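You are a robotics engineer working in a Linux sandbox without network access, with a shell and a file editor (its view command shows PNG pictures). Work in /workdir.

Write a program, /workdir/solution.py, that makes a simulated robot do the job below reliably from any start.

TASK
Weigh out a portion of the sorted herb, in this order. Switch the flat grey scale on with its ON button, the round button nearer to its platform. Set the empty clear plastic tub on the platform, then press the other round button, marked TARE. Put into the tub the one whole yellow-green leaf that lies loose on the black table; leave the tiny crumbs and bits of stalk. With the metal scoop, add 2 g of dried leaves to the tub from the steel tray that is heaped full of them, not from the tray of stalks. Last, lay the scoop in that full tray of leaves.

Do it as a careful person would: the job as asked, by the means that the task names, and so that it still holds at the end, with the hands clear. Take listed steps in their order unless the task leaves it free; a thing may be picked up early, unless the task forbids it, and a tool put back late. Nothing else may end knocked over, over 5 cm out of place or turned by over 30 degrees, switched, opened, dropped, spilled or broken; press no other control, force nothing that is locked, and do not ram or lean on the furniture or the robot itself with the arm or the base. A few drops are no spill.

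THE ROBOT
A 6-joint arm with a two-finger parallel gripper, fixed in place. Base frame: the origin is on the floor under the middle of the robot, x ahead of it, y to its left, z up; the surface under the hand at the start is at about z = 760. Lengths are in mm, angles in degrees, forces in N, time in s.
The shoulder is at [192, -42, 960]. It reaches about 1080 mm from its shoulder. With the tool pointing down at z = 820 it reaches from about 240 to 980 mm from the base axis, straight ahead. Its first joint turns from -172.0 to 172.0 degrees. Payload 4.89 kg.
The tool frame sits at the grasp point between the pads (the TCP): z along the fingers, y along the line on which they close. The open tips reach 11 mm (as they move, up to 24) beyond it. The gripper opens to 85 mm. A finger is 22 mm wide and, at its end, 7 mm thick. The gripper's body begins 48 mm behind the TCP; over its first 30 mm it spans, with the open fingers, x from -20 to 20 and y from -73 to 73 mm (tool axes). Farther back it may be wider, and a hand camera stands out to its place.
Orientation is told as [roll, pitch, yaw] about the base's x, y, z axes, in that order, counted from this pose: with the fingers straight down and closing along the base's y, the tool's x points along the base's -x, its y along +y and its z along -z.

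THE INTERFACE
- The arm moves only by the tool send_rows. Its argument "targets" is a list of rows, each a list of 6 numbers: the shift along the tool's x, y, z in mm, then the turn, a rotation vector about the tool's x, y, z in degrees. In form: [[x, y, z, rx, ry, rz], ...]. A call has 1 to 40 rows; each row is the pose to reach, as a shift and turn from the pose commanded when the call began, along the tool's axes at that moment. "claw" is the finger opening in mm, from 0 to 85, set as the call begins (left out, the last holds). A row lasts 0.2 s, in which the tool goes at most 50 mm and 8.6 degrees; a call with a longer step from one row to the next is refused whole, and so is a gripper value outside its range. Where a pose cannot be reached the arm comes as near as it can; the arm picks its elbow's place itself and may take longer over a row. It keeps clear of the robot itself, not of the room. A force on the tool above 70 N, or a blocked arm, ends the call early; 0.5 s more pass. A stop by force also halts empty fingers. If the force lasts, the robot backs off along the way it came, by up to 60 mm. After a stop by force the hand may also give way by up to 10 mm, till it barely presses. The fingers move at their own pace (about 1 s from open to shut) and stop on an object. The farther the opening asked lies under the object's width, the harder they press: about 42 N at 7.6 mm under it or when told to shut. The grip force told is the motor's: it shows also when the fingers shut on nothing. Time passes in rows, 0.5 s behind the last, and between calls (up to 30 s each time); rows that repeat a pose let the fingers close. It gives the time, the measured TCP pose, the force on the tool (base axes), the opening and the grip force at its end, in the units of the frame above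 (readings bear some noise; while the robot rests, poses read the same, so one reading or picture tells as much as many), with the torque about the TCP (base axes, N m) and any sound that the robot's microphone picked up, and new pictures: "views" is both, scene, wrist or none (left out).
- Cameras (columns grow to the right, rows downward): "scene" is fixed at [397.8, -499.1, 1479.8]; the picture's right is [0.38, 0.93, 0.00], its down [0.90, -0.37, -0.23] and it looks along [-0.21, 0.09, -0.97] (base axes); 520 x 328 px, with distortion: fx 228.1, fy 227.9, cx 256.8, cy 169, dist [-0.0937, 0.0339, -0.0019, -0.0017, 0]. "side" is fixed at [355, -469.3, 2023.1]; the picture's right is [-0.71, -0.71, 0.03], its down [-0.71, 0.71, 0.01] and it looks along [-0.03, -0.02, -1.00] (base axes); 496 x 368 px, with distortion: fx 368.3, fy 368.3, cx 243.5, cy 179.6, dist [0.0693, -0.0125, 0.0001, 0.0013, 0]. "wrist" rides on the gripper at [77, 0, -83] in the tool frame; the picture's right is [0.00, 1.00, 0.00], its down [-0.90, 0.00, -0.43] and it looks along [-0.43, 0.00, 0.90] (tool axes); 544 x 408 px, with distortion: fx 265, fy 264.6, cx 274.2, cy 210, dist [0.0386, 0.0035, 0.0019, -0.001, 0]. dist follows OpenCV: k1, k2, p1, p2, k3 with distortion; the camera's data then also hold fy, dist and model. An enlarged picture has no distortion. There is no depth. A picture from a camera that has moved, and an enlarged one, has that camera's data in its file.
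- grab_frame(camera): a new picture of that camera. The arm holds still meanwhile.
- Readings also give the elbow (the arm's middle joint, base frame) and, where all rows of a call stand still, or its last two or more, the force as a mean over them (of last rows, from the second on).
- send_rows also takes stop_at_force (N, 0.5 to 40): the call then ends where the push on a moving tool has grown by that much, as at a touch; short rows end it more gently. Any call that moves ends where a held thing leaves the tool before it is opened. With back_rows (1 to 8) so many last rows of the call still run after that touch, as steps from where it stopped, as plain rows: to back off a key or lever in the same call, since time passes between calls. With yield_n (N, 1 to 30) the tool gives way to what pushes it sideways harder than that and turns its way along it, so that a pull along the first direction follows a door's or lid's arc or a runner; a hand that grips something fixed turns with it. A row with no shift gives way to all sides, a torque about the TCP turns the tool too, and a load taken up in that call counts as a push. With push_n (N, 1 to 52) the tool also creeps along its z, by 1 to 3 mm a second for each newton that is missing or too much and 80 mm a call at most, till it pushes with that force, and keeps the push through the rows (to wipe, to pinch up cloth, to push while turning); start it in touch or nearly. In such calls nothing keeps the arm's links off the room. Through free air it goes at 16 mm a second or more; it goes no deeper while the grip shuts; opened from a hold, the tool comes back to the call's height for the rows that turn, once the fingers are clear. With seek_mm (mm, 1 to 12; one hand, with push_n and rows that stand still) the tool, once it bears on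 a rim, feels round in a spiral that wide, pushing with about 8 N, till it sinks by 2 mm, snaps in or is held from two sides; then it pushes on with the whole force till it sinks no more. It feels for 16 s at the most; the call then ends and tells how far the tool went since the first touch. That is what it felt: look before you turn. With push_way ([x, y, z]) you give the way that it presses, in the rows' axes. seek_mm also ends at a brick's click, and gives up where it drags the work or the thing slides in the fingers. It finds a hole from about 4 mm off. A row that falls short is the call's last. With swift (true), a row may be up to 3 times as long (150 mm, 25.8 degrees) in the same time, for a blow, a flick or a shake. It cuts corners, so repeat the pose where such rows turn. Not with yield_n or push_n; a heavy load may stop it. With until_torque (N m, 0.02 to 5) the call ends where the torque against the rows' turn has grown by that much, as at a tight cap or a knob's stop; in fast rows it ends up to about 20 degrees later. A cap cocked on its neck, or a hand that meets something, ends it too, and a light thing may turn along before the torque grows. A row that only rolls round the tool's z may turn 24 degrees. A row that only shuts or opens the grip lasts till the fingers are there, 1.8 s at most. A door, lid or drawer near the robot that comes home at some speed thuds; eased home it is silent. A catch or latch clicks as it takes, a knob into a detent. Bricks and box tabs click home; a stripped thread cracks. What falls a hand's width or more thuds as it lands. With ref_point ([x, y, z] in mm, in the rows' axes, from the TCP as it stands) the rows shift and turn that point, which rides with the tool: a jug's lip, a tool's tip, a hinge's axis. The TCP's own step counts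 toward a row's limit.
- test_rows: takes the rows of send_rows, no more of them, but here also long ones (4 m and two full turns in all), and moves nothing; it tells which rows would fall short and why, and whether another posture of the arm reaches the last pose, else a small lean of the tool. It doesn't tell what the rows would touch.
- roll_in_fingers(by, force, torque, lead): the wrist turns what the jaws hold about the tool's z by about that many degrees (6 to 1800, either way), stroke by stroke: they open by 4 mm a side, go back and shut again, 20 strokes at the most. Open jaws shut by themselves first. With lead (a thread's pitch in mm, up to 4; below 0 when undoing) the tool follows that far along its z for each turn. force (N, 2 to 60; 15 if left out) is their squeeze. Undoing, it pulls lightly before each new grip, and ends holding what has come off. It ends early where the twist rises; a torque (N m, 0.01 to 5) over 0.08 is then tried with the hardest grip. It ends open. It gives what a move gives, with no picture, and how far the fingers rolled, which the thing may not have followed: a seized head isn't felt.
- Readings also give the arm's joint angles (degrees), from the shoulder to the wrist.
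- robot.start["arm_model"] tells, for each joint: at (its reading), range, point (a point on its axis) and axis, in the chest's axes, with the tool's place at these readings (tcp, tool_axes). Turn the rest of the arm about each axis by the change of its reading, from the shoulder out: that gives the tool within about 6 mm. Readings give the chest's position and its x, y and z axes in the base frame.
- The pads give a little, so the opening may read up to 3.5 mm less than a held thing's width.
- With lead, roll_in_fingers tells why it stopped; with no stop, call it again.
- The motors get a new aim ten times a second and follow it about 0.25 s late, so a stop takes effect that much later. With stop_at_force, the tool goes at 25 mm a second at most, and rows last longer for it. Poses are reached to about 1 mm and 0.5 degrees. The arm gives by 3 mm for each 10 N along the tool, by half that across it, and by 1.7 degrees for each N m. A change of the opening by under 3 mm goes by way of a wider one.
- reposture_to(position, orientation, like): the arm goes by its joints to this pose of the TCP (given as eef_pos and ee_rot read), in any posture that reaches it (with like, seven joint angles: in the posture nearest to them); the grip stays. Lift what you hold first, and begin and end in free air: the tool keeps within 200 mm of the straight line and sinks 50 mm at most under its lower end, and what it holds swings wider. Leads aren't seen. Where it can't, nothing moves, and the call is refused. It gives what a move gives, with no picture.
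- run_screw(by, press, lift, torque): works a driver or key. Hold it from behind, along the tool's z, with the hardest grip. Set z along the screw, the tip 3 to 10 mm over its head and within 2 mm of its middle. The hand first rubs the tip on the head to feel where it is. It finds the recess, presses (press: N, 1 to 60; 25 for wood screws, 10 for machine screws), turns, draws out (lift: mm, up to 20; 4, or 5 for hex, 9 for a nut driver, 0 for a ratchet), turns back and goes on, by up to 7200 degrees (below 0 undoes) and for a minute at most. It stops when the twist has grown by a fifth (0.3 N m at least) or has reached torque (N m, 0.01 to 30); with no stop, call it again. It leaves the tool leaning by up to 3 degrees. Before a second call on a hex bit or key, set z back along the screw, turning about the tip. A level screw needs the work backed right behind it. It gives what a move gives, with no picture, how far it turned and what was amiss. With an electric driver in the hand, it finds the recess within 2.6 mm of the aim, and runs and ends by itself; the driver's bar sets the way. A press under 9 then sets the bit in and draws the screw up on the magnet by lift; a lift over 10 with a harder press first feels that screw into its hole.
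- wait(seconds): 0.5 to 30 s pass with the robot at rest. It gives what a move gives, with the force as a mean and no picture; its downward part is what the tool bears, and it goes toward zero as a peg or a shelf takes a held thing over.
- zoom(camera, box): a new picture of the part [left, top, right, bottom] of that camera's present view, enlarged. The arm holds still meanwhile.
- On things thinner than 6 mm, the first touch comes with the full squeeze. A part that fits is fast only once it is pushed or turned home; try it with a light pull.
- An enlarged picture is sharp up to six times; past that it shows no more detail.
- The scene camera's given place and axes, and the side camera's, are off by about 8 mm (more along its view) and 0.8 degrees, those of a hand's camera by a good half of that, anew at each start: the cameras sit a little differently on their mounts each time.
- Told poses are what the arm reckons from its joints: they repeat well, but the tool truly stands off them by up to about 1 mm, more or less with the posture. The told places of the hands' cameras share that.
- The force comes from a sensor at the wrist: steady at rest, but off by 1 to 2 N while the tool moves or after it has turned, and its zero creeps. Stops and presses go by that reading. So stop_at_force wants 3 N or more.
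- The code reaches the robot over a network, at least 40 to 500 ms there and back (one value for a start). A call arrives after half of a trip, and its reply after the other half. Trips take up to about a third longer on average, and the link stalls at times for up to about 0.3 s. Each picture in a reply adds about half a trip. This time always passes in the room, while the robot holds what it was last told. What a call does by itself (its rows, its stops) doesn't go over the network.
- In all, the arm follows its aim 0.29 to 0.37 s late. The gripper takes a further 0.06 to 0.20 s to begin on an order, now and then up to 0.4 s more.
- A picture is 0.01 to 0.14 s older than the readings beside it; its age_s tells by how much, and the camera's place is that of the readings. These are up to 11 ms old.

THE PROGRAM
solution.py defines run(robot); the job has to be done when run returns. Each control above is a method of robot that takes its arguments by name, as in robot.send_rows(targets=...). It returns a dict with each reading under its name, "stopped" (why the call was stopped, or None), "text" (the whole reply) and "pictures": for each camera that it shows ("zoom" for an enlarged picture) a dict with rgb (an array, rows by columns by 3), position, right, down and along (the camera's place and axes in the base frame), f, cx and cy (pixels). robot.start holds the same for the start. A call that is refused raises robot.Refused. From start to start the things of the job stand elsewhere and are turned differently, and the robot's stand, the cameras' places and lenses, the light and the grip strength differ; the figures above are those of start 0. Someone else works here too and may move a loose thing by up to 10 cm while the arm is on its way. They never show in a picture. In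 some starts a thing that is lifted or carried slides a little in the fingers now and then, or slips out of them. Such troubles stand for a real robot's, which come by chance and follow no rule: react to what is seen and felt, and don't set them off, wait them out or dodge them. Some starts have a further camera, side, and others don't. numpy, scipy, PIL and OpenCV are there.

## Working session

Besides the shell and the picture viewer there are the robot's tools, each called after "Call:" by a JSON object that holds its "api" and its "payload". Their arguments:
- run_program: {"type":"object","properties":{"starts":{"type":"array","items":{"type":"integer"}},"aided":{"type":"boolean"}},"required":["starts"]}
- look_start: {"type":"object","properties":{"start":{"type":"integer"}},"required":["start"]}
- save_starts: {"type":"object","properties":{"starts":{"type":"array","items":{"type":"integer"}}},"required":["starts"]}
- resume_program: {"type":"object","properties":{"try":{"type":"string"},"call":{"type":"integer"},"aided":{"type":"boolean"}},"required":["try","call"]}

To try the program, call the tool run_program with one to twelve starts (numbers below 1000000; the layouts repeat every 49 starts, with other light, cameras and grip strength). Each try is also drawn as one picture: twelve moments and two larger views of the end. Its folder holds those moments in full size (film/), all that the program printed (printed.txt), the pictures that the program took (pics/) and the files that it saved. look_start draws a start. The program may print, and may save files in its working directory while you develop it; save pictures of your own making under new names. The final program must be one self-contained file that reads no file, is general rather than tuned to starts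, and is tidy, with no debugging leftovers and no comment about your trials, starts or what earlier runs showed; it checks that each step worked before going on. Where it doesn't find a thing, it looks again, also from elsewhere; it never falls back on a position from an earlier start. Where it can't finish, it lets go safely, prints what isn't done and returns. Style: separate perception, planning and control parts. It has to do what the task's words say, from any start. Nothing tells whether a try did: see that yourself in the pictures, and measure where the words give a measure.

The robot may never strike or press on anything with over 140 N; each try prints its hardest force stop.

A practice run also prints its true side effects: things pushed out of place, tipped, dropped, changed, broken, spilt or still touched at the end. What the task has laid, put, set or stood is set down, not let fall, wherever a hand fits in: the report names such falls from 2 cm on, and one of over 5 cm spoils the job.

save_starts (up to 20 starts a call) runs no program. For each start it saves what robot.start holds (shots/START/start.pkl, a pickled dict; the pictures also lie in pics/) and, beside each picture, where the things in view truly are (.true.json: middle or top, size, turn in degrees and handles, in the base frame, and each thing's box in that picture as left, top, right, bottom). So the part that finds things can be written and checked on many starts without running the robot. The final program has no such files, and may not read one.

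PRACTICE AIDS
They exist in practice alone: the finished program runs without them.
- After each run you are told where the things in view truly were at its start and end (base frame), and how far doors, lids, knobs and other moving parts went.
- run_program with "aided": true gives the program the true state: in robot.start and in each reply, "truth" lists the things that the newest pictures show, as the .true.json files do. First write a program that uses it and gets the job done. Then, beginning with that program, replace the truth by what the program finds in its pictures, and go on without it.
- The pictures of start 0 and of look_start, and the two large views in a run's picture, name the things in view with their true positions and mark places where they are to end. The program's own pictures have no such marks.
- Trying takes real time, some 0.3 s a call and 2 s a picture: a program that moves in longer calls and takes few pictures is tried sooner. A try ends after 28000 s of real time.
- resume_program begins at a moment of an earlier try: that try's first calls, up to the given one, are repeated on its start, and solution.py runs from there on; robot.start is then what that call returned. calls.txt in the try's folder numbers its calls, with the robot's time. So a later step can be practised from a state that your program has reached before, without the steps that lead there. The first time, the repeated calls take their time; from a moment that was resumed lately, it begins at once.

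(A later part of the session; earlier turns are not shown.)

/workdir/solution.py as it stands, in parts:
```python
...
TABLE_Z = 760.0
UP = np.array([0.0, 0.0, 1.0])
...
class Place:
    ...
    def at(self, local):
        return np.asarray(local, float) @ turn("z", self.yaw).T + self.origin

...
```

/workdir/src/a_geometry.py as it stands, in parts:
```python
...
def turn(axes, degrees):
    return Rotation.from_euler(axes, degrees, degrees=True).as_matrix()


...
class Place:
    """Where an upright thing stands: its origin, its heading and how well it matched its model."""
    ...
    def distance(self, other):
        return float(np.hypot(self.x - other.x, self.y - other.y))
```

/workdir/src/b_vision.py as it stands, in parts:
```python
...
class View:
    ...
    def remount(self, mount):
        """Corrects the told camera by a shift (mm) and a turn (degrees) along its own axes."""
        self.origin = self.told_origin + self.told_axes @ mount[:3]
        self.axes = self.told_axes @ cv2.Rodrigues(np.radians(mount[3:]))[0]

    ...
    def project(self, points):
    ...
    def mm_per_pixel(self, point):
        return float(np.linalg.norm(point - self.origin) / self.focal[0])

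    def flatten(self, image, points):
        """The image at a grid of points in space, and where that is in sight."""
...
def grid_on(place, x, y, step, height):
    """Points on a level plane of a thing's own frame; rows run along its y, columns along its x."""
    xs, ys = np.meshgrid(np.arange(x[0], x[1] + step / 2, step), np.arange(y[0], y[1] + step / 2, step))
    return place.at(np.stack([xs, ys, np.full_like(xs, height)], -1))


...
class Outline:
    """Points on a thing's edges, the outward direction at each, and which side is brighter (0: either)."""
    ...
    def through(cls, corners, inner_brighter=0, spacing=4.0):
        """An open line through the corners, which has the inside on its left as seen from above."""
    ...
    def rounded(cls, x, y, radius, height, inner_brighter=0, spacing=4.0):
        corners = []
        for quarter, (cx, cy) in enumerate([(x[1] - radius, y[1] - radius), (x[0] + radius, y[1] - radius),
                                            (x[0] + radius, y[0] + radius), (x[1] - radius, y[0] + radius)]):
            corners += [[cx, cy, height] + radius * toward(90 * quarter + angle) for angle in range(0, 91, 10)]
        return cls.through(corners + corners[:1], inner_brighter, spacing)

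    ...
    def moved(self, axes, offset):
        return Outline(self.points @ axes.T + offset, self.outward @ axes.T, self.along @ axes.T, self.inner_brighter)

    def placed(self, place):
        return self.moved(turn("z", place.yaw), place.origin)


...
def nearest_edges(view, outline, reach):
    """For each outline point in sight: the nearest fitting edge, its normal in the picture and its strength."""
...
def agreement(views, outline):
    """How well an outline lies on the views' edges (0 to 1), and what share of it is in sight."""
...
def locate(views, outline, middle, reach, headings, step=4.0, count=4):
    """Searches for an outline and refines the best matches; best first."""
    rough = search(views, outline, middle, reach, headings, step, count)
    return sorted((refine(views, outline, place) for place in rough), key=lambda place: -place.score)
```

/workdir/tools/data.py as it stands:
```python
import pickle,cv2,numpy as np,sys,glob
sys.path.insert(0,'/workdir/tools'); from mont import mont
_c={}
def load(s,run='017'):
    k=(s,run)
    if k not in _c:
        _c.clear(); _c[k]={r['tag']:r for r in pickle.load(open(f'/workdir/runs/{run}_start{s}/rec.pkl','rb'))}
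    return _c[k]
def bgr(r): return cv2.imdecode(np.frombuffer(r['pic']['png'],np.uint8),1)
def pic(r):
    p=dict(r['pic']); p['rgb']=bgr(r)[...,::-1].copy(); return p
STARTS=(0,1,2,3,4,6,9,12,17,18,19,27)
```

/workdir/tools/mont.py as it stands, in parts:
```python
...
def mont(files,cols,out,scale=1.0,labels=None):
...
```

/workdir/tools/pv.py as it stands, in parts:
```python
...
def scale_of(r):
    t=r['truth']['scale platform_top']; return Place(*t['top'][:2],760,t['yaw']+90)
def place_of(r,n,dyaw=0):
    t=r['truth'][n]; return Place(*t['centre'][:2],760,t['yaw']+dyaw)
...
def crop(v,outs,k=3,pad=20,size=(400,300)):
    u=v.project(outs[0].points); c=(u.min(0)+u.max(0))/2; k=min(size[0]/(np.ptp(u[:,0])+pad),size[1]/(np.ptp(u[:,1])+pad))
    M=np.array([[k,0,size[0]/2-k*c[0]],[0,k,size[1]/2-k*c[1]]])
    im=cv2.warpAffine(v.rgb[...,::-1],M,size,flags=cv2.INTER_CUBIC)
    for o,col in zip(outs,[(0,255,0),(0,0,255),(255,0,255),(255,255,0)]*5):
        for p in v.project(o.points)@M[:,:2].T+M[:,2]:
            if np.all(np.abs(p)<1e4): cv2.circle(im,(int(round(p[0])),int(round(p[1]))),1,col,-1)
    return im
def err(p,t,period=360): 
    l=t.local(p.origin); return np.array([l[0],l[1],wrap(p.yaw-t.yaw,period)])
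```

```bash
cd /workdir && cat > src/c_things.py <<'E'


# ======================================================================================================
# Perception: the things of the job
# ======================================================================================================

SCALE = (Outline.rounded((-148.3, 85), (-82.7, 82.7), 12, 16.3)
         + Outline.rounded((-77.2, 76), (-73.8, 73.8), 13, 21)
         + Outline.rounded((-141.7, -84.7), (-41.7, 77.7), 1, 18, spacing=3)
         + Outline.rounded((-126.2, -89.7), (-3.3, 74.2), 1, 18.2, -1, spacing=3)
         + Outline.rounded((-122.7, -93.4), (1.2, 69.5), 1, 18.3, 1, spacing=3))
TUB = (Outline.rounded((-74, 74), (-94, 94), 24, 43, 1)
       + Outline.rounded((-69.5, 69.5), (-89.5, 89.5), 20, 43, -1))
TRAY = (Outline.rounded((-160, 160), (-113, 113), 32, 44, 1, spacing=6)
        + Outline.rounded((-147, 147), (-100, 100), 20, 44, 0, spacing=6))


def calibrate(views, scale):
    """The hand camera's true seat on its mount and the scale's place, from views of the scale."""
    def shape(numbers):
        for view in views:
            view.remount(numbers[3:])
        return SCALE.placed(Place(numbers[0], numbers[1], TABLE_Z, numbers[2]))

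    numbers = fit(views, shape, np.r_[scale.x, scale.y, scale.yaw, np.zeros(6)],
                  np.array([15, 15, 3, 4, 4, 7, 0.5, 0.5, 0.5]), (14, 10, 7, 5, 3, 2, 1.5, 1.5))
    return numbers[3:], Place(numbers[0], numbers[1], TABLE_Z, numbers[2])
E
cat > /tmp/t3.py <<'E'
exec(open('/workdir/tools/pv.py').read())
np.set_printoptions(precision=1,suppress=True,linewidth=220)
MM={}
for s in STARTS:
    D=load(s); S=scale_of(D['mid'])
    for tags in (['cal270','mid','cal90'],['cal270','cal270_z0','right','mid','mid_z0','cal90','cal90_z0','on_before'],['cal270','right','mid','cal90','on_before']):
        V=[view(D[t]) for t in tags if t in D]; t=time.time()
        P=locate([view(D['mid'])],SCALE,S.origin,60,range(0,360,6),step=5,count=2)[0]
        m,P=calibrate(V,P)
        print(s,m,err(P,S),np.array([agreement([v],SCALE.placed(P))[0]*10 for v in V]),round(time.time()-t,1))
    MM[s]=m
pickle.dump(MM,open('/workdir/tools/mounts.pkl','wb'))
E
python3 /tmp/t3.py
```

```text
0 [ 0.   0.9  0.5 -0.2 -0.4 -0.1] [ 0.   1.5 -0. ] [8.5 8.3 8.7] 0.1
0 [-0.1  0.7  0.7 -0.2 -0.4 -0.1] [0.1 1.6 0.1] [8.3 8.7 8.7 8.3 8.7 8.5 8.8 7.9] 0.2
0 [-0.   0.9  0.8 -0.2 -0.4 -0.1] [0.2 1.5 0.1] [8.5 8.7 8.3 8.5 8. ] 0.1
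1 [ 1.7 -0.   0.3 -0.2  0.3 -0.2] [1.2 0.5 0.1] [8.2 7.7 8.4] 0.1
1 [ 0.9 -0.2  0.1 -0.3  0.3 -0. ] [ 1.1  0.4 -0. ] [7.8 8.3 7.4 7.6 8.2 8.3 8.6 7.5] 0.2
1 [ 0.8 -0.6  0.3 -0.3  0.4 -0. ] [ 1.3  0.4 -0. ] [8.2 7.5 7.6 8.4 7.5] 0.1
2 [ 2.5  2.2  4.3  0.2 -0.   0.1] [-0.6 -0.3 -0.3] [8.4 8.3 8.5] 0.1
2 [ 2.2  3.1  4.5  0.3  0.1 -0.2] [-0.5  0.   0.1] [8.4 8.6 8.6 8.2 8.5 8.2 8.7 7.4] 0.2
2 [ 2.2  3.1  4.7  0.3  0.1 -0.2] [-0.4 -0.   0.1] [8.4 8.7 8.2 8.1 7.6] 0.1
3 [-3.3 -0.5  1.4 -0.   0.3 -0.4] [-0.2  0.4 -0.2] [8.1 7.9 8.4] 0.1
3 [-3.  -0.2  1.4  0.   0.3 -0.5] [-0.1  0.6 -0.1] [8.1 8.4 8.  7.8 8.4 8.2 8.6 7.8] 0.2
3 [-3.  -0.2  1.6  0.   0.3 -0.6] [-0.1  0.5 -0.1] [8.1 8.1 7.9 8.4 7.7] 0.1
4 [ 4.3 -0.9 -2.7 -0.2 -0.2 -0.1] [-0.1  0.2  0. ] [7.6 6.8 7.8] 0.1
4 [ 2.9 -0.1 -2.8 -0.1 -0.   0.1] [-0.2  0.3 -0.1] [7.3 8.2 7.1 6.6 8.1 7.7 8.2 7.2] 0.2
4 [ 3.1  0.1 -2.6 -0.1 -0.   0.1] [-0.1  0.3 -0.1] [7.5 7.2 6.5 7.6 7.4] 0.1
6 [ -6.3   0.7 -11.1   0.1   0.2   0. ] [-0.3 -0.9 -0. ] [8.2 7.7 8.4] 0.1
6 [ -6.    0.4 -11.4   0.    0.2   0.1] [-0.3 -0.8 -0.1] [8.  8.2 8.  7.6 8.4 8.2 8.5 7.8] 0.2
6 [ -5.9   0.3 -11.1  -0.    0.2   0.1] [-0.3 -0.9 -0.1] [8.1 8.2 7.7 8.4 7.8] 0.1
9 [-2.2  2.1 -5.9 -0.2  0.  -0.1] [ 0.8 -1.8  0.1] [8.1 7.6 8.3] 0.1
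9 [-2.4  2.2 -6.  -0.2 -0.   0.1] [ 0.8 -1.8 -0. ] [7.9 8.4 7.8 7.5 8.3 8.3 8.4 7.6] 0.2
9 [-2.3  2.1 -5.8 -0.2 -0.   0. ] [ 0.9 -1.8  0. ] [8.1 7.8 7.6 8.3 7.7] 0.1
12 [-0.3  1.9  9.3 -0.1  0.1 -0.1] [ 0.3 -1.2 -0.1] [8.  7.1 8.2] 0.1
12 [-0.7  2.9  9.2  0.1  0.2 -0. ] [ 0.1 -1.  -0. ] [7.6 8.2 7.5 7.1 8.2 8.2 8.5 7.5] 0.2
12 [-0.5  3.1  9.4  0.1  0.2 -0.1] [ 0.2 -1.1 -0. ] [7.9 7.7 7.  8.2 7.6] 0.1
17 [ 4.6  2.4  6.8 -0.2 -0.1  0.3] [ 1.3 -0.2 -0. ] [7.8 7.  7.8] 0.1
17 [ 4.2  2.4  6.7 -0.2 -0.   0.4] [ 1.1 -0.3 -0. ] [7.6 8.3 7.2 7.  8.1 7.7 8.1 7.4] 0.2
17 [ 4.3  2.2  6.8 -0.3 -0.   0.4] [ 1.3 -0.3 -0.1] [7.8 7.2 7.  7.7 7.4] 0.1
18 [ 2.7  0.1 -2.9  0.1  0.3  0.3] [-0.5  0.5  0.3] [8.5 8.2 8.5] 0.1
18 [ 2.6 -0.9 -3.  -0.1  0.2  0.6] [-0.5  0.4 -0. ] [8.4 8.6 8.6 7.9 8.4 8.5 8.7 7.8] 0.2
18 [ 2.5 -0.9 -2.8 -0.1  0.2  0.6] [-0.4  0.3 -0. ] [8.3 8.6 8.2 8.5 7.8] 0.1
19 [-0.4 -0.5 -1.2 -0.1 -0.4  0.1] [ 1.   1.  -0.2] [8.1 7.8 8.4] 0.1
19 [-0.8 -0.2 -1.2 -0.1 -0.4  0. ] [ 1.1  1.1 -0.1] [8.  8.5 7.9 7.7 8.4 7.9 8.6 7.6] 0.2
19 [-0.8 -0.5 -1.  -0.1 -0.3  0. ] [ 1.2  1.1 -0.1] [8.1 7.9 7.7 8.2 7.5] 0.1
27 [-5.5 -4.7  4.1  0.4  0.1 -0.1] [ 0.2 -0.5 -0. ] [7.5 6.7 7.9] 0.1
27 [-5.3 -4.6  3.7  0.4  0.1 -0. ] [-0.  -0.5 -0. ] [7.4 8.1 6.8 6.6 8.1 7.7 8.3 7.6] 0.2
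27 [-5.3 -4.4  3.9  0.4  0.1 -0. ] [ 0.1 -0.5 -0. ] [7.4 6.9 6.6 7.8 7.7] 0.1
```

```bash
cd /workdir && cat >> tools/pv.py <<'E'
np.set_printoptions(precision=1,suppress=True,linewidth=220)
MM=pickle.load(open('/workdir/tools/mounts.pkl','rb'))
def rr(q,q0,rad,sg,sp=4):
    m=Outline.rounded((-q0[0],q0[0]),(-q0[1],q0[1]),rad,q[2],sg,sp)
    m.points[:,:2]*=np.array(q[:2])/q0[:2]; return m
E
cat > /tmp/t4.py <<'E'
exec(open('/workdir/tools/pv.py').read())
ims=[];R=[]
r0=np.array([[74,94,43],[69.5,89.5,43],[55,75,2],[52,72,2]])
for s in STARTS:
    D=load(s); T=place_of(D['tub_top'],'weighing tub')
    tags=[t for t in ('right','mid','tub_top','cal90','tub_pre0','tub_pre1') if t in D and place_of(D[t],'weighing tub').distance(T)<1]
    V=[view(D[t],MM[s]) for t in tags]
    def shape(n):
        q=n[3:].reshape(-1,3); return (rr(q[0],r0[0],24,1)+rr(q[1],r0[1],20,-1)+rr(q[2],r0[2],14,-1)+rr(q[3],r0[3],12,1)).placed(Place(n[0],n[1],760,n[2]))
    n=fit(V,shape,np.r_[T.x,T.y,T.yaw,r0.ravel()],np.r_[3,3,2,np.ones(12)*2],(3,3,2,1.5,1.5))
    print(s,err(Place(n[0],n[1],760,n[2]),T),n[3:]); R.append(n[3:])
    ims.append(crop(V[-1],[shape(n)]))
print(np.median(R,0))
mont(ims,4,'view/a.png',1)
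E
python3 /tmp/t4.py
```

```text
0 [-1.2  0.9  0.3] [73.5 93.5 45.6 69.5 89.2 45.4 57.7 78.   2.  53.8 73.8  2.7]
1 [ 0.1  0.1 -0.4] [73.6 93.7 44.4 69.3 89.1 44.4 58.1 77.8 -0.2 54.1 73.8  0.7]
2 [ 0.1  1.3 -0.3] [73.6 93.5 44.8 69.3 89.4 44.6 58.  77.8  1.1 54.1 73.9  1.3]
3 [ 0.6 -0.1  0. ] [73.7 93.7 44.9 69.3 89.3 44.5 57.7 77.7  1.3 54.  73.9  1.2]
4 [-0.7 -1.  -0.2] [74.  93.8 44.  68.9 89.3 44.5 57.9 77.6  0.2 54.  73.9  0.9]
6 [ 0.1 -0.4  0.1] [73.3 93.4 45.2 69.4 89.3 44.3 57.8 77.6  1.2 53.8 73.7  1.6]
9 [-1.7  0.6 -0.2] [73.5 93.4 44.8 69.3 89.2 44.3 57.9 77.7  0.3 54.1 73.9  0.4]
12 [-0.8 -1.  -0.2] [73.8 93.8 45.  69.2 89.2 44.5 57.9 78.   0.5 53.9 74.   1.5]
17 [ 0.6 -0.7 -0.3] [73.5 93.5 45.1 68.9 88.8 45.5 57.5 77.5  1.1 53.7 73.5  2.3]
18 [-0.9 -1.2 -0.6] [73.5 93.3 45.3 69.4 89.2 44.8 57.7 77.6  1.7 53.9 73.7  2.1]
19 [-1.  -0.5  0.1] [73.8 93.8 44.4 69.1 89.4 44.1 58.1 77.9  0.  54.1 73.9  1.1]
27 [-0.8  0.9 -0.5] [74.  93.8 44.5 69.  89.2 44.2 57.5 77.5  1.4 54.  73.8  1.6]
[73.6 93.6 44.9 69.3 89.2 44.5 57.9 77.7  1.1 54.  73.8  1.4]
```

View /workdir/view/a.png

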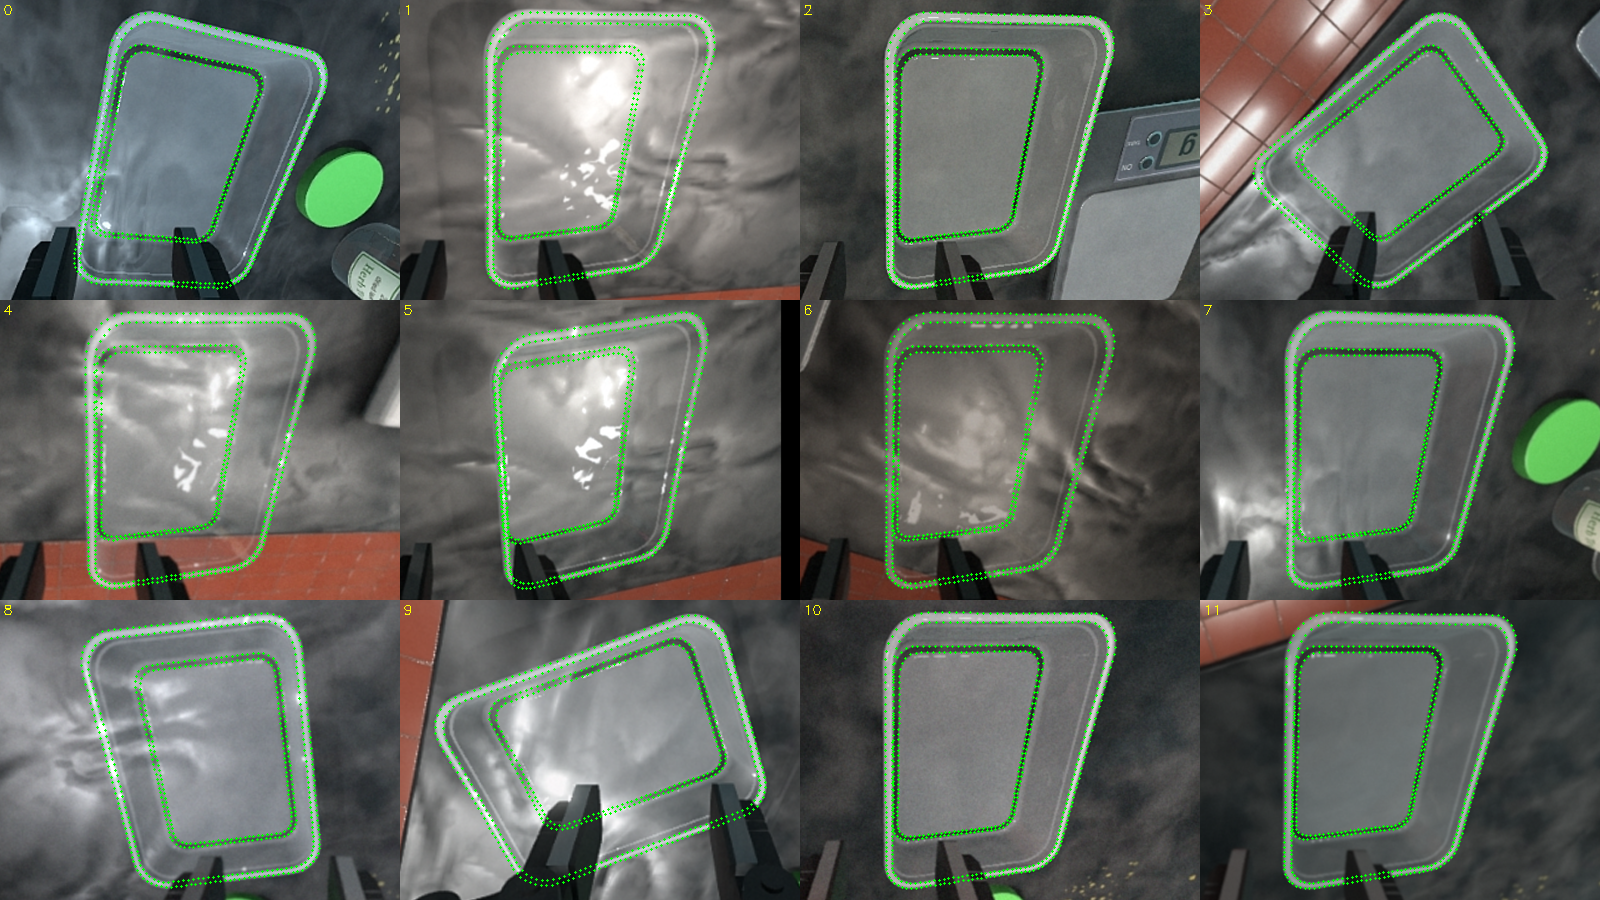

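```bash
cd /workdir && cat > /tmp/t5.py <<'E'
exec(open('/workdir/tools/pv.py').read())
def scoop(q,eye):
    # q: back, halfwidth, rim z, s_curve, tip s, tip z, expo y, expo z, handle z
    back,w,zr,s0,s1,zt,ey,ez,hz,hend,neck,club=q
    a=np.radians(np.linspace(-90,90,25))
    t=np.cos(a)**1.0
    front=np.column_stack([s0+(s1-s0)*np.cos(a)**ey, w*np.sin(a), zr-(zr-zt)*np.cos(a)**ez])
    side=np.linspace(back,s0,16)
    pts=[np.column_stack([side,-w+0*side,zr+0*side]),front,np.column_stack([side[::-1],w+0*side,zr+0*side]),np.column_stack([back+0*side,np.linspace(w,-w,16),zr+0*side])]
    s=np.array([back-8,-35,-42,-50,-58,-66,-72,hend+8]); r=neck+(club-neck)*np.array([.15,0,.05,.35,.7,1,1,.75])
    for sg in (1,-1):
        c=np.column_stack([s,0*s,hz+0*s]); n=np.cross([1,0,0],c-eye); n/=np.linalg.norm(n,axis=1,keepdims=True)
        p=c+sg*n*r[:,None]; pts.append(p if sg>0 else p[::-1])
    o=None
    for line in pts:
        al=np.diff(line,axis=0); al/=np.linalg.norm(al,axis=1,keepdims=True)
        m=Outline((line[1:]+line[:-1])/2,np.cross(al,UP),al,np.zeros(len(al))); o=m if o is None else o+m
    return o
q0=np.array([-19,29,29,42,82,6,1,2.5,20,-85,8,11.2])
def posed(n,C,v):
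    R=turn('z',C.yaw+n[2])@turn('y',n[4])@turn('x',n[3]); o=C.at([n[0],n[1],0])+[0,0,27]-R@[0,0,27]
    return scoop(n[5:],R.T@(v.origin-o)).moved(R,o)
if __name__=='__main__':
  ims=[]
  for s in (27,4):
    D=load(s); C=place_of(D['scoop_high'],'tea scoop',180)
    tags=[t for t in D if t.startswith('model') and t.endswith('z0')]
    V=[view(D[t],MM[s]) for t in tags]
    n=np.r_[0,0,0,12,0,q0]; slack=np.r_[3,3,2,5,2,2,2,3,5,3,3,.2,.6,2,1,1,1]
    for reach in (5,4,3,2,1.5,1,1):
        E=[nearest_edges(v,posed(n,C,v),reach) for v in V]; st=np.concatenate([e[2] for e in E])
        f=lambda n: np.concatenate([np.sum((v.project(posed(n,C,v).points)-e[0])*e[1],1)*v.mm_per_pixel(C.origin)/(reach*.4) for v,e in zip(V,E)])
        m=f(n); J=np.column_stack([(f(n+.01*d)-m)/.01 for d in np.diag(slack)]); ch=0*n
        for _ in range(5):
            w=.2*st/(1+(m+J@ch)**2); ch=-np.linalg.solve(J.T@(J*w[:,None])+np.eye(len(n)),J.T@(w*m))
        n=n+ch*slack
    np.set_printoptions(precision=2); print(s,n)
    ims+=[crop(v,[posed(n,C,v)],pad=60) for v in V]
  mont(ims,5,'view/a.png',1)
E
python3 /tmp/t5.py
```

```text
27 [  2.64   0.45   0.18  12.53  -1.04 -20.03  30.03  27.46  38.47  82.17   7.24   0.69   0.85  21.77 -85.16   7.32  11.42]
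4 [  2.82  -0.36   0.26  13.1   -0.28 -20.54  30.15  27.52  40.28  81.51   8.45   0.75   0.87  21.79 -85.17   8.2   11.33]
```

View /workdir/view/a.png

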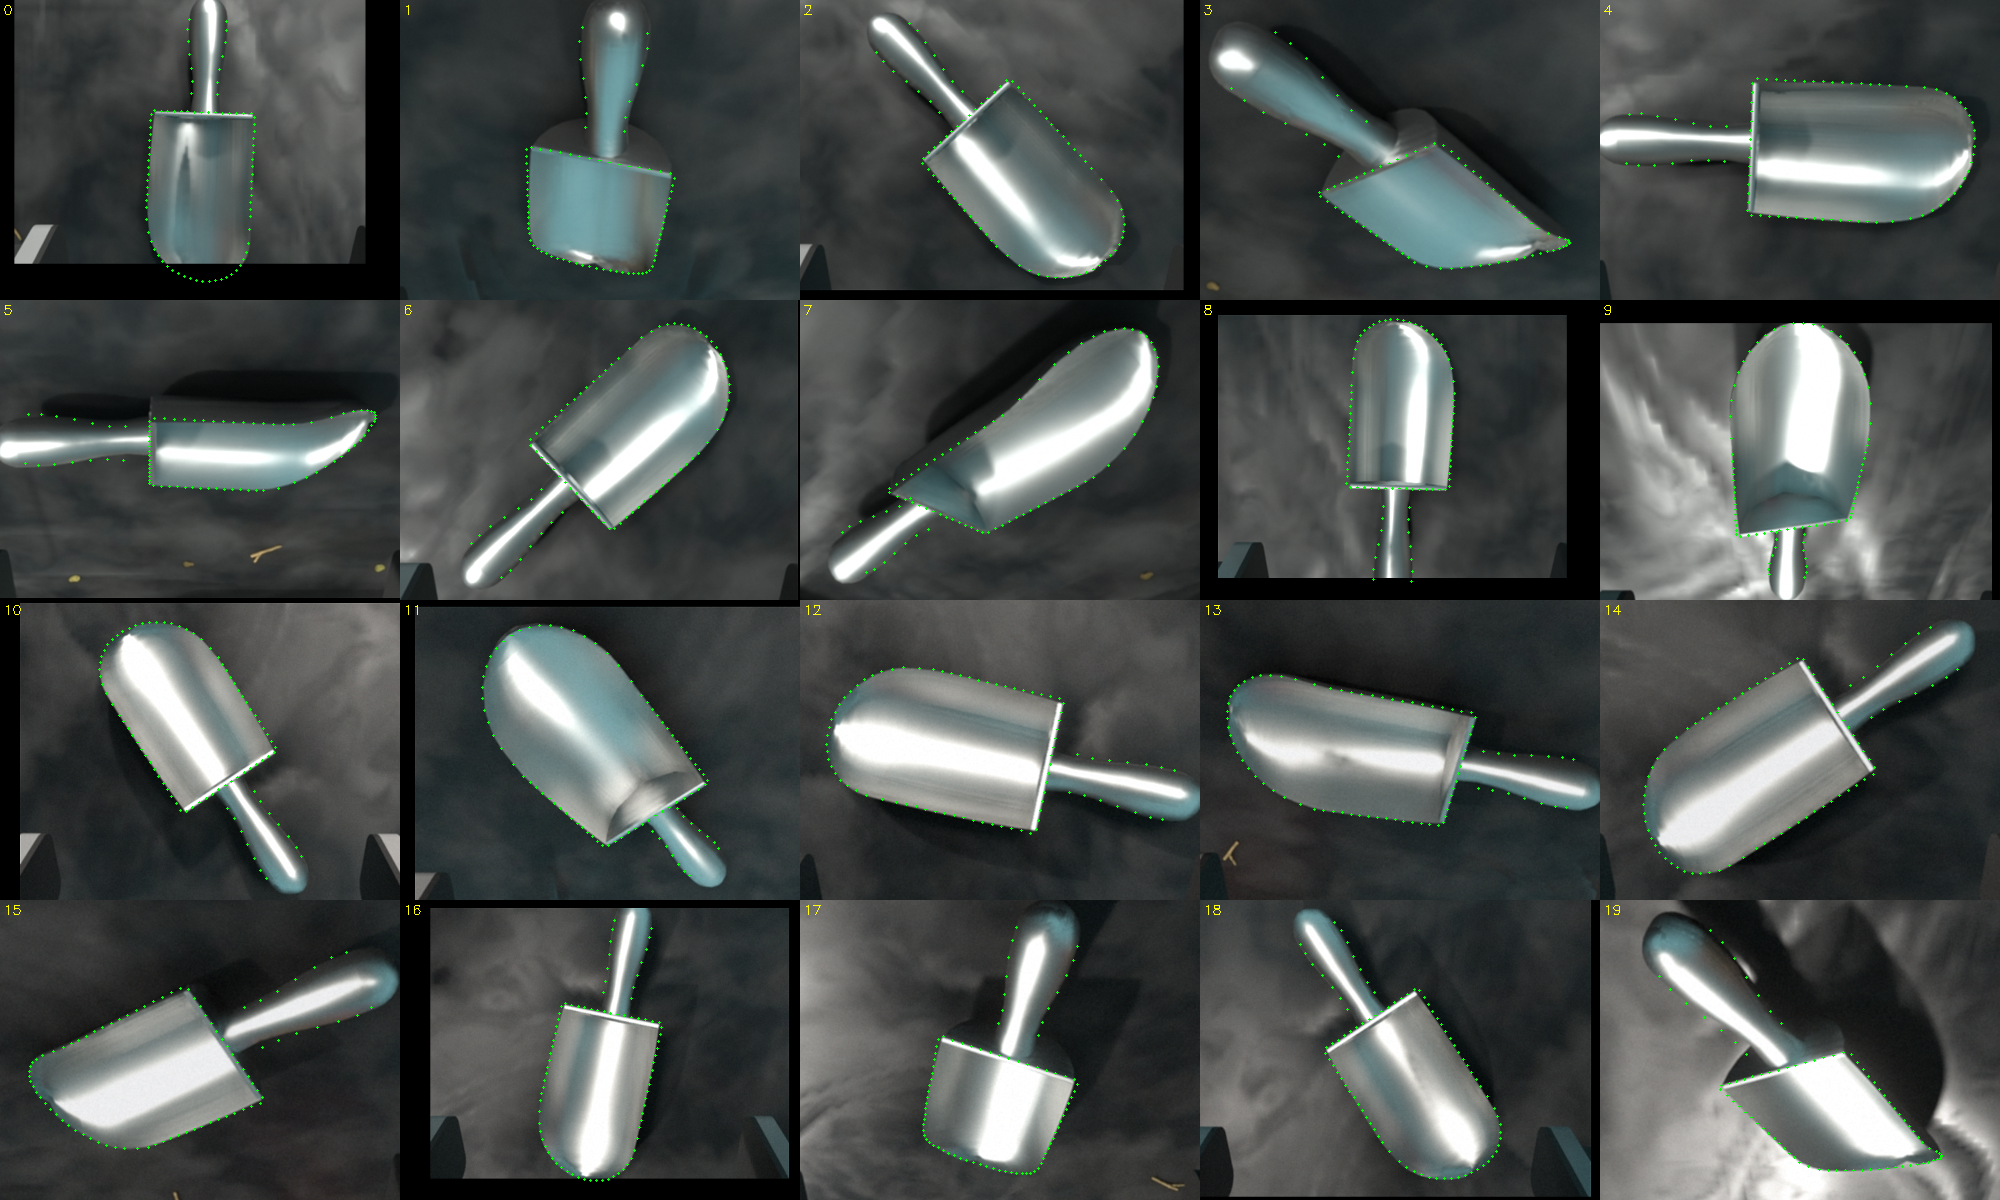

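```bash
cd /workdir && python3 - <<'E'
s=open('src/c_things.py').read()
a=s.index('TUB = ('); b=s.index('TRAY = (')
s=s[:a]+'''TUB = (Outline.rounded((-73.6, 73.6), (-93.6, 93.6), 24, 44.7, 1)
       + Outline.rounded((-69.3, 69.3), (-89.2, 89.2), 20, 44.7, -1)
       + Outline.rounded((-57.9, 57.9), (-77.7, 77.7), 14, 1.2, -1, spacing=6)
       + Outline.rounded((-54, 54), (-73.8, 73.8), 12, 1.2, 1, spacing=6))
'''+s[b:]
s=s.replace('''

def calibrate''','''
# The scoop's frame: origin in the middle of the back plate's top edge, x toward the lip, z out of the bowl.
SCOOP_TIP = np.array([102.0, 0.0, -19.7])
SCOOP_RIM = np.array([[0, -30, 0]] + [[59.5 + 42.5 * np.cos(a) ** 0.72, 30 * np.sin(a), -19.7 * np.cos(a) ** 0.86]
                                      for a in np.radians(np.linspace(-89.9, 89.9, 25))] + [[0, 30, 0]])
SCOOP_BOWL = Outline.through(SCOOP_RIM, POL, spacing=3) + Outline.through([[0, 30, 0], [0, -30, 0]], POL, spacing=2.5)
HANDLE_SIDE = np.array([[-4, 6.5, -5.7], [-16, 6, -5.7], [-30, 7.5, -5.7], [-44, 10, -5.7], [-54, 10.3, -5.7],
                        [-62, 7.5, -5.7], [-66, 2.5, -5.7]])
SCOOP_HANDLE = Outline.through(np.vstack([HANDLE_SIDE, HANDLE_SIDE[::-1] * [1, -1, 1]]), POL)
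RESTING_ROLL, RIM_HEIGHT = 12.8, 27.5
SCOOP = SCOOP_BOWL.moved(turn("x", RESTING_ROLL), UP * RIM_HEIGHT) + SCOOP_HANDLE.moved(np.eye(3), [0, 1.2, RIM_HEIGHT])


def calibrate''')
open('src/c_things.py','w').write(s.replace('POL','1'))
E
cat > /tmp/t6.py <<'E'
exec(open('/workdir/tools/pv.py').read())
S1=SCOOP; S0=replace(SCOOP,inner_brighter=0*SCOOP.inner_brighter)
for s in STARTS:
    D=load(s); S=scale_of(D['mid'])
    out=[]
    for tag in ('right','mid','cal90','tub_top','tub_pre0','tub_at'):
        v=view(D[tag],MM[s]); T=place_of(D[tag],'weighing tub')
        P=locate([v],TUB,S.at([-90,-280,0]),280,range(0,180,5),step=3,count=4); e=err(P[0],T,180)
        oth=max([p.score for p in P if p.distance(T)>8]+[0])
        out.append(f"{tag}:{P[0].score:.2f}/{oth:.2f} {np.abs(e).max():.0f} v{agreement([v],TUB.placed(T))[1]:.1f}|")
    print(s,*out)
for M in (S1,S0):
  for s in STARTS:
    D=load(s); S=scale_of(D['mid'])
    out=[]
    for tag in ('mid','left','scoop_high','scoop_top','scoop_pre0'):
        if tag not in D: continue
        v=view(D[tag],MM[s]); T=place_of(D[tag],'tea scoop',180); T=Place(*T.at([-17.5,0,0]),T.yaw)
        P=locate([v],M,S.at([-90,330,0]),330,range(0,360,6),step=3,count=6); e=err(P[0],T)
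        oth=max([p.score for p in P if np.abs(err(p,T)).max()>8]+[0])
        out.append(f"{tag}:{P[0].score:.2f}/{oth:.2f} {np.abs(e).max():.0f} v{agreement([v],M.placed(T))[1]:.1f}|")
    print(s,*out,e)
E
time python3 /tmp/t6.py
```

```text
0 right:0.86/0.44 1 v1.0| mid:0.54/0.39 2 v0.6| cal90:0.54/0.21 2 v0.6| tub_top:0.87/0.46 1 v1.0| tub_pre0:0.80/0.47 1 v0.8| tub_at:0.63/0.44 2 v0.5|
1 right:0.83/0.46 0 v1.0| mid:0.45/0.30 2 v0.9| cal90:0.24/0.24 107 v0.6| tub_top:0.84/0.43 0 v1.0| tub_pre0:0.69/0.39 1 v0.9| tub_at:0.72/0.52 2 v0.6|
2 right:0.89/0.42 1 v1.0| mid:0.49/0.26 2 v1.0| cal90:0.49/0.23 2 v0.7| tub_top:0.88/0.50 1 v1.0| tub_pre0:0.81/0.46 1 v0.9| tub_at:0.74/0.56 1 v0.6|
3 right:0.83/0.45 1 v1.0| mid:0.49/0.30 1 v0.8| cal90:0.23/0.23 277 v0.4| tub_top:0.86/0.46 0 v1.0| tub_pre0:0.80/0.46 1 v0.8| tub_at:0.80/0.47 1 v0.8|
4 right:0.62/0.37 2 v1.0| mid:0.17/0.17 372 v0.2| cal90:0.22/0.22 223 v0.2| tub_top:0.81/0.44 1 v1.0| tub_pre0:0.62/0.37 1 v0.9| tub_at:0.64/0.45 1 v0.6|
6 right:0.81/0.36 1 v1.0| mid:0.55/0.31 1 v0.9| cal90:0.23/0.23 276 v0.6| tub_top:0.84/0.46 0 v1.0| tub_pre0:0.63/0.34 0 v0.9| tub_at:0.70/0.50 0 v0.7|
9 right:0.83/0.44 2 v1.0| mid:0.44/0.31 1 v1.0| cal90:0.23/0.23 225 v0.6| tub_top:0.85/0.45 2 v1.0| tub_pre0:0.69/0.36 2 v0.9| tub_at:0.71/0.46 2 v0.6|
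12 right:0.76/0.41 1 v1.0| mid:0.41/0.16 2 v0.5| cal90:0.20/0.20 327 v0.5| tub_top:0.83/0.44 1 v1.0| tub_pre0:0.77/0.45 1 v0.9| tub_at:0.70/0.50 1 v0.5|
17 right:0.72/0.38 1 v1.0| mid:0.43/0.34 1 v0.6| cal90:0.48/0.23 1 v0.7| tub_top:0.74/0.35 1 v1.0| tub_pre0:0.77/0.44 1 v0.9| tub_at:0.84/0.59 1 v0.7|
18 right:0.86/0.43 2 v1.0| mid:0.39/0.18 1 v0.9| cal90:0.23/0.23 244 v0.6| tub_top:0.87/0.45 1 v1.0| tub_pre0:0.80/0.55 1 v0.8| tub_at:0.80/0.54 1 v0.8|
19 right:0.80/0.44 1 v1.0| mid:0.49/0.21 1 v0.5| cal90:0.24/0.24 216 v0.4| tub_top:0.86/0.45 1 v1.0| tub_pre0:0.80/0.46 1 v0.9| tub_at:0.48/0.42 1 v0.3|
27 right:0.66/0.34 1 v1.0| mid:0.33/0.14 1 v0.4| cal90:0.19/0.19 224 v0.1| tub_top:0.82/0.43 1 v1.0| tub_pre0:0.74/0.41 1 v0.9| tub_at:0.68/0.43 1 v0.6|
0 mid:0.34/0.34 545 v0.5| left:0.75/0.33 3 v1.0| scoop_high:0.72/0.32 2 v1.0| scoop_top:0.66/0.36 1 v1.0| scoop_pre0:0.74/0.37 2 v1.0| [ 1.9 -0.1  0.1]
1 mid:0.68/0.39 2 v1.0| left:0.50/0.31 1 v1.0| scoop_high:0.61/0.28 1 v1.0| scoop_top:0.60/0.27 1 v1.0| scoop_pre0:0.58/0.31 1 v1.0| [ 1.1 -0.8  0.2]
2 mid:0.79/0.41 2 v1.0| left:0.55/0.27 1 v1.0| scoop_high:0.61/0.34 2 v1.0| scoop_top:0.72/0.34 1 v1.0| scoop_pre0:0.66/0.36 1 v1.0| [-0.   0.7 -0.1]
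3 mid:0.65/0.34 3 v1.0| left:0.75/0.27 1 v1.0| scoop_high:0.64/0.35 1 v1.0| scoop_top:0.70/0.39 1 v1.0| scoop_pre0:0.69/0.69 11 v0.8| [  8.3 -11.2   1.7]
4 mid:0.72/0.41 2 v0.9| left:0.71/0.36 1 v1.0| scoop_high:0.67/0.29 1 v1.0| scoop_top:0.60/0.31 1 v1.0| scoop_pre0:0.62/0.31 1 v1.0| [ 0.8 -0.5  0.5]
6 mid:0.75/0.44 1 v1.0| left:0.69/0.40 1 v1.0| scoop_high:0.65/0.35 1 v1.0| scoop_top:0.66/0.31 0 v1.0| scoop_pre0:0.67/0.31 1 v1.0| [-0.2  0.7 -0.3]
9 mid:0.41/0.41 439 v0.4| left:0.75/0.44 1 v1.0| scoop_high:0.73/0.37 1 v1.0| scoop_top:0.66/0.31 1 v1.0| scoop_pre0:0.69/0.34 1 v1.0| [-0.8 -0.9  0.7]
12 mid:0.64/0.30 2 v1.0| left:0.65/0.39 1 v1.0| scoop_high:0.68/0.28 1 v1.0| scoop_top:0.63/0.36 1 v1.0| scoop_pre0:0.66/0.33 1 v1.0| [-1.1 -0.2  0.7]
17 mid:0.63/0.31 2 v1.0| left:0.64/0.27 1 v1.0| scoop_high:0.59/0.32 2 v1.0| scoop_top:0.60/0.23 1 v1.0| scoop_pre0:0.67/0.30 1 v1.0| [ 0.1 -0.8  0. ]
18 mid:0.40/0.40 457 v0.3| left:0.76/0.39 1 v1.0| scoop_high:0.71/0.36 1 v1.0| scoop_top:0.72/0.33 1 v1.0| scoop_pre0:0.75/0.35 1 v1.0| [0.6 1.  0.7]
19 mid:0.72/0.35 2 v1.0| left:0.69/0.30 1 v1.0| scoop_high:0.64/0.34 2 v1.0| scoop_top:0.60/0.35 2 v1.0| scoop_pre0:0.62/0.37 2 v1.0| [ 1.2 -1.7  0.5]
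27 mid:0.65/0.39 1 v1.0| left:0.53/0.32 1 v1.0| scoop_high:0.54/0.30 0 v1.0| scoop_top:0.59/0.20 0 v1.0| scoop_pre0:0.66/0.24 1 v1.0| [-0.1 -0.5  0.6]
0 mid:0.45/0.45 506 v0.5| left:0.76/0.54 3 v1.0| scoop_high:0.73/0.38 2 v1.0| scoop_top:0.69/0.41 1 v1.0| scoop_pre0:0.78/0.48 2 v1.0| [ 1.9 -0.1  0.2]
1 mid:0.70/0.52 2 v1.0| left:0.60/0.37 1 v1.0| scoop_high:0.69/0.36 1 v1.0| scoop_top:0.68/0.39 1 v1.0| scoop_pre0:0.66/0.36 1 v1.0| [ 1.1 -0.8  0.2]
2 mid:0.79/0.46 2 v1.0| left:0.66/0.51 2 v1.0| scoop_high:0.66/0.47 1 v1.0| scoop_top:0.73/0.44 1 v1.0| scoop_pre0:0.73/0.50 1 v1.0| [ 0.1  0.7 -0.2]
3 mid:0.65/0.51 3 v1.0| left:0.76/0.47 1 v1.0| scoop_high:0.67/0.34 2 v1.0| scoop_top:0.72/0.35 1 v1.0| scoop_pre0:0.70/0.70 11 v0.8| [  8.3 -11.2   1.7]
4 mid:0.72/0.51 2 v0.9| left:0.71/0.44 1 v1.0| scoop_high:0.67/0.34 1 v1.0| scoop_top:0.60/0.39 2 v1.0| scoop_pre0:0.69/0.43 1 v1.0| [ 0.9 -0.6  0.5]
6 mid:0.75/0.50 1 v1.0| left:0.69/0.40 1 v1.0| scoop_high:0.65/0.49 1 v1.0| scoop_top:0.68/0.43 1 v1.0| scoop_pre0:0.72/0.43 1 v1.0| [-0.1  0.7 -0.3]
9 mid:0.52/0.52 439 v0.4| left:0.75/0.51 1 v1.0| scoop_high:0.73/0.38 1 v1.0| scoop_top:0.66/0.44 1 v1.0| scoop_pre0:0.71/0.44 1 v1.0| [-0.8 -0.9  0.7]
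12 mid:0.64/0.51 2 v1.0| left:0.66/0.46 3 v1.0| scoop_high:0.68/0.31 1 v1.0| scoop_top:0.64/0.43 1 v1.0| scoop_pre0:0.68/0.44 1 v1.0| [-1.  -0.1  0.7]
17 mid:0.64/0.35 2 v1.0| left:0.69/0.42 1 v1.0| scoop_high:0.64/0.40 2 v1.0| scoop_top:0.66/0.42 0 v1.0| scoop_pre0:0.71/0.37 1 v1.0| [ 0.1 -0.8  0. ]
18 mid:0.44/0.44 457 v0.3| left:0.77/0.44 1 v1.0| scoop_high:0.72/0.41 1 v1.0| scoop_top:0.72/0.40 1 v1.0| scoop_pre0:0.76/0.52 1 v1.0| [0.6 1.  0.7]
19 mid:0.73/0.42 2 v1.0| left:0.74/0.48 1 v1.0| scoop_high:0.73/0.45 2 v1.0| scoop_top:0.71/0.40 2 v1.0| scoop_pre0:0.68/0.41 2 v1.0| [ 1.1 -1.7  0.4]
27 mid:0.67/0.48 1 v1.0| left:0.58/0.40 3 v1.0| scoop_high:0.55/0.37 0 v1.0| scoop_top:0.61/0.40 0 v1.0| scoop_pre0:0.68/0.43 1 v1.0| [-0.1 -0.6  0.8]
real	1m1.638s
user	1m1.424s
sys	0m0.227s
```

```bash
cd /workdir && cat > /tmp/t7.py <<'E'
exec(open('/workdir/tools/pv.py').read())
ims=[]
for s in STARTS:
    D=load(s); S=scale_of(D['mid']); out=[]
    g=view(D['cal90'],MM[s]); w=np.median(g.flatten(g.rgb,grid_on(S,(-60,60),(-60,60),4,21))[0].reshape(-1,3),0)
    for tag in ('mid','left','leaf_top','leaf_pre0'):
        v=view(D[tag],MM[s]); T=place_of(D[tag],'stemmed leaf')
        im,ok=v.flatten(v.rgb,grid_on(T,(-40,40),(-30,30),.5,4))
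        c=np.median(im[50:70,60:100].reshape(-1,3),0); b=np.median(im[:10].reshape(-1,3),0)
        out.append(f'{c.astype(int)}{b.astype(int)}'); ims.append(im[...,::-1])
    print(s,w,*out)
mont(ims,12,'view/a.png',1)
E
python3 /tmp/t7.py
```

```text
0 [122. 142. 160.] [150 159  93][44 53 59] [143 152  90][ 85  97 104] [113 121  69][30 38 42] [107 115  66][29 37 42]
1 [151. 152. 155.] [166 153  80][58 58 57] [202 187 100][131 126 121] [157 146  75][61 62 60] [134 123  63][50 51 50]
2 [132. 136. 137.] [145 137  69][48 50 48] [150 141  72][107 106  99] [149 141  70][55 58 55] [148 140  70][46 49 47]
3 [126. 135. 142.] [167 163  88][62 66 66] [156 153  83][102 105 106] [153 150  79][49 53 54] [148 144  76][48 52 53]
4 [162. 167. 172.] [183 173  93][60 63 64] [186 177  96][89 89 87] [172 163  87][57 59 59] [160 152  79][53 56 56]
6 [129. 132. 135.] [140 132  68][45 49 48] [144 136  70][50 52 51] [141 133  68][42 45 44] [137 130  66][42 46 46]
9 [79. 78. 77.] [94 84 40][31 31 30] [108  98  48][47 45 42] [93 84 39][33 33 31] [84 76 35][28 29 27]
12 [118. 124. 130.] [155 148  78][51 54 54] [149 142  75][92 93 92] [152 146  76][65 66 65] [135 129  66][62 63 62]
17 [134. 142. 153.] [175 170  94][57 61 64] [164 159  89][90 91 95] [150 144  79][44 48 51] [151 146  80][45 48 51]
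18 [136. 143. 151.] [179 173  94][60 66 67] [172 166  90][71 73 74] [156 150  80][64 66 66] [155 150  79][65 67 68]
19 [159. 160. 166.] [187 174  94][67 69 68] [197 183 100][98 95 94] [156 145  76][54 55 54] [168 156  82][59 59 59]
27 [131. 139. 145.] [148 144  76][51 57 57] [154 150  79][76 79 77] [145 141  73][68 70 69] [117 114  59][57 59 58]
```

View /workdir/view/a.png

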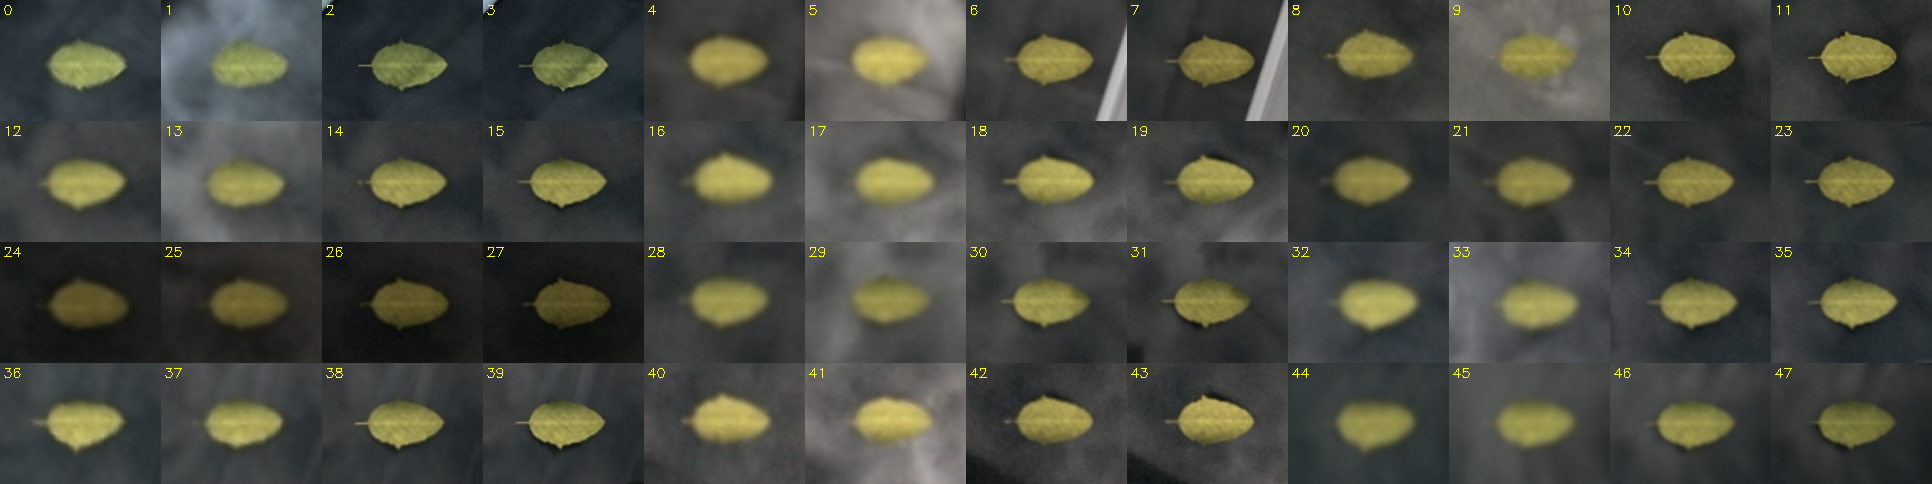

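```bash
cd /workdir && ls runs | tail -40 | tr '\n' ' '; cat > /tmp/v3.py <<'E'
exec(open('/workdir/tools/pv.py').read())
ims=[];lab=[]
for f in sorted(glob.glob('runs/016_start*/c[012]_a_load.png'))[:24]:
    ims.append(cv2.imread(f)[20:260,152:392]); lab.append(f[9:-11])
mont(ims,8,'view/a.png',1,lab)
ims=[]
for s in (1,2,6,12):
    D=load(s); ims+=[cv2.resize(bgr(D[t]),(480,360)) for t in ('held_tray_z','held_look_z0')]
mont(ims,4,'view/b.png',1)
E
python3 /tmp/v3.py
```

```text
011_start7 012_start4 013_start4 014_start10 014_start12 014_start13 014_start19 014_start22 014_start24 014_start27 014_start4 015_start10 015_start12 015_start13 015_start19 015_start22 015_start24 015_start27 015_start4 016_start10 016_start12 016_start13 016_start19 016_start22 016_start24 016_start27 016_start4 017_start0 017_start1 017_start12 017_start17 017_start18 017_start19 017_start2 017_start27 017_start3 017_start4 017_start6 017_start9 018_start3 
```

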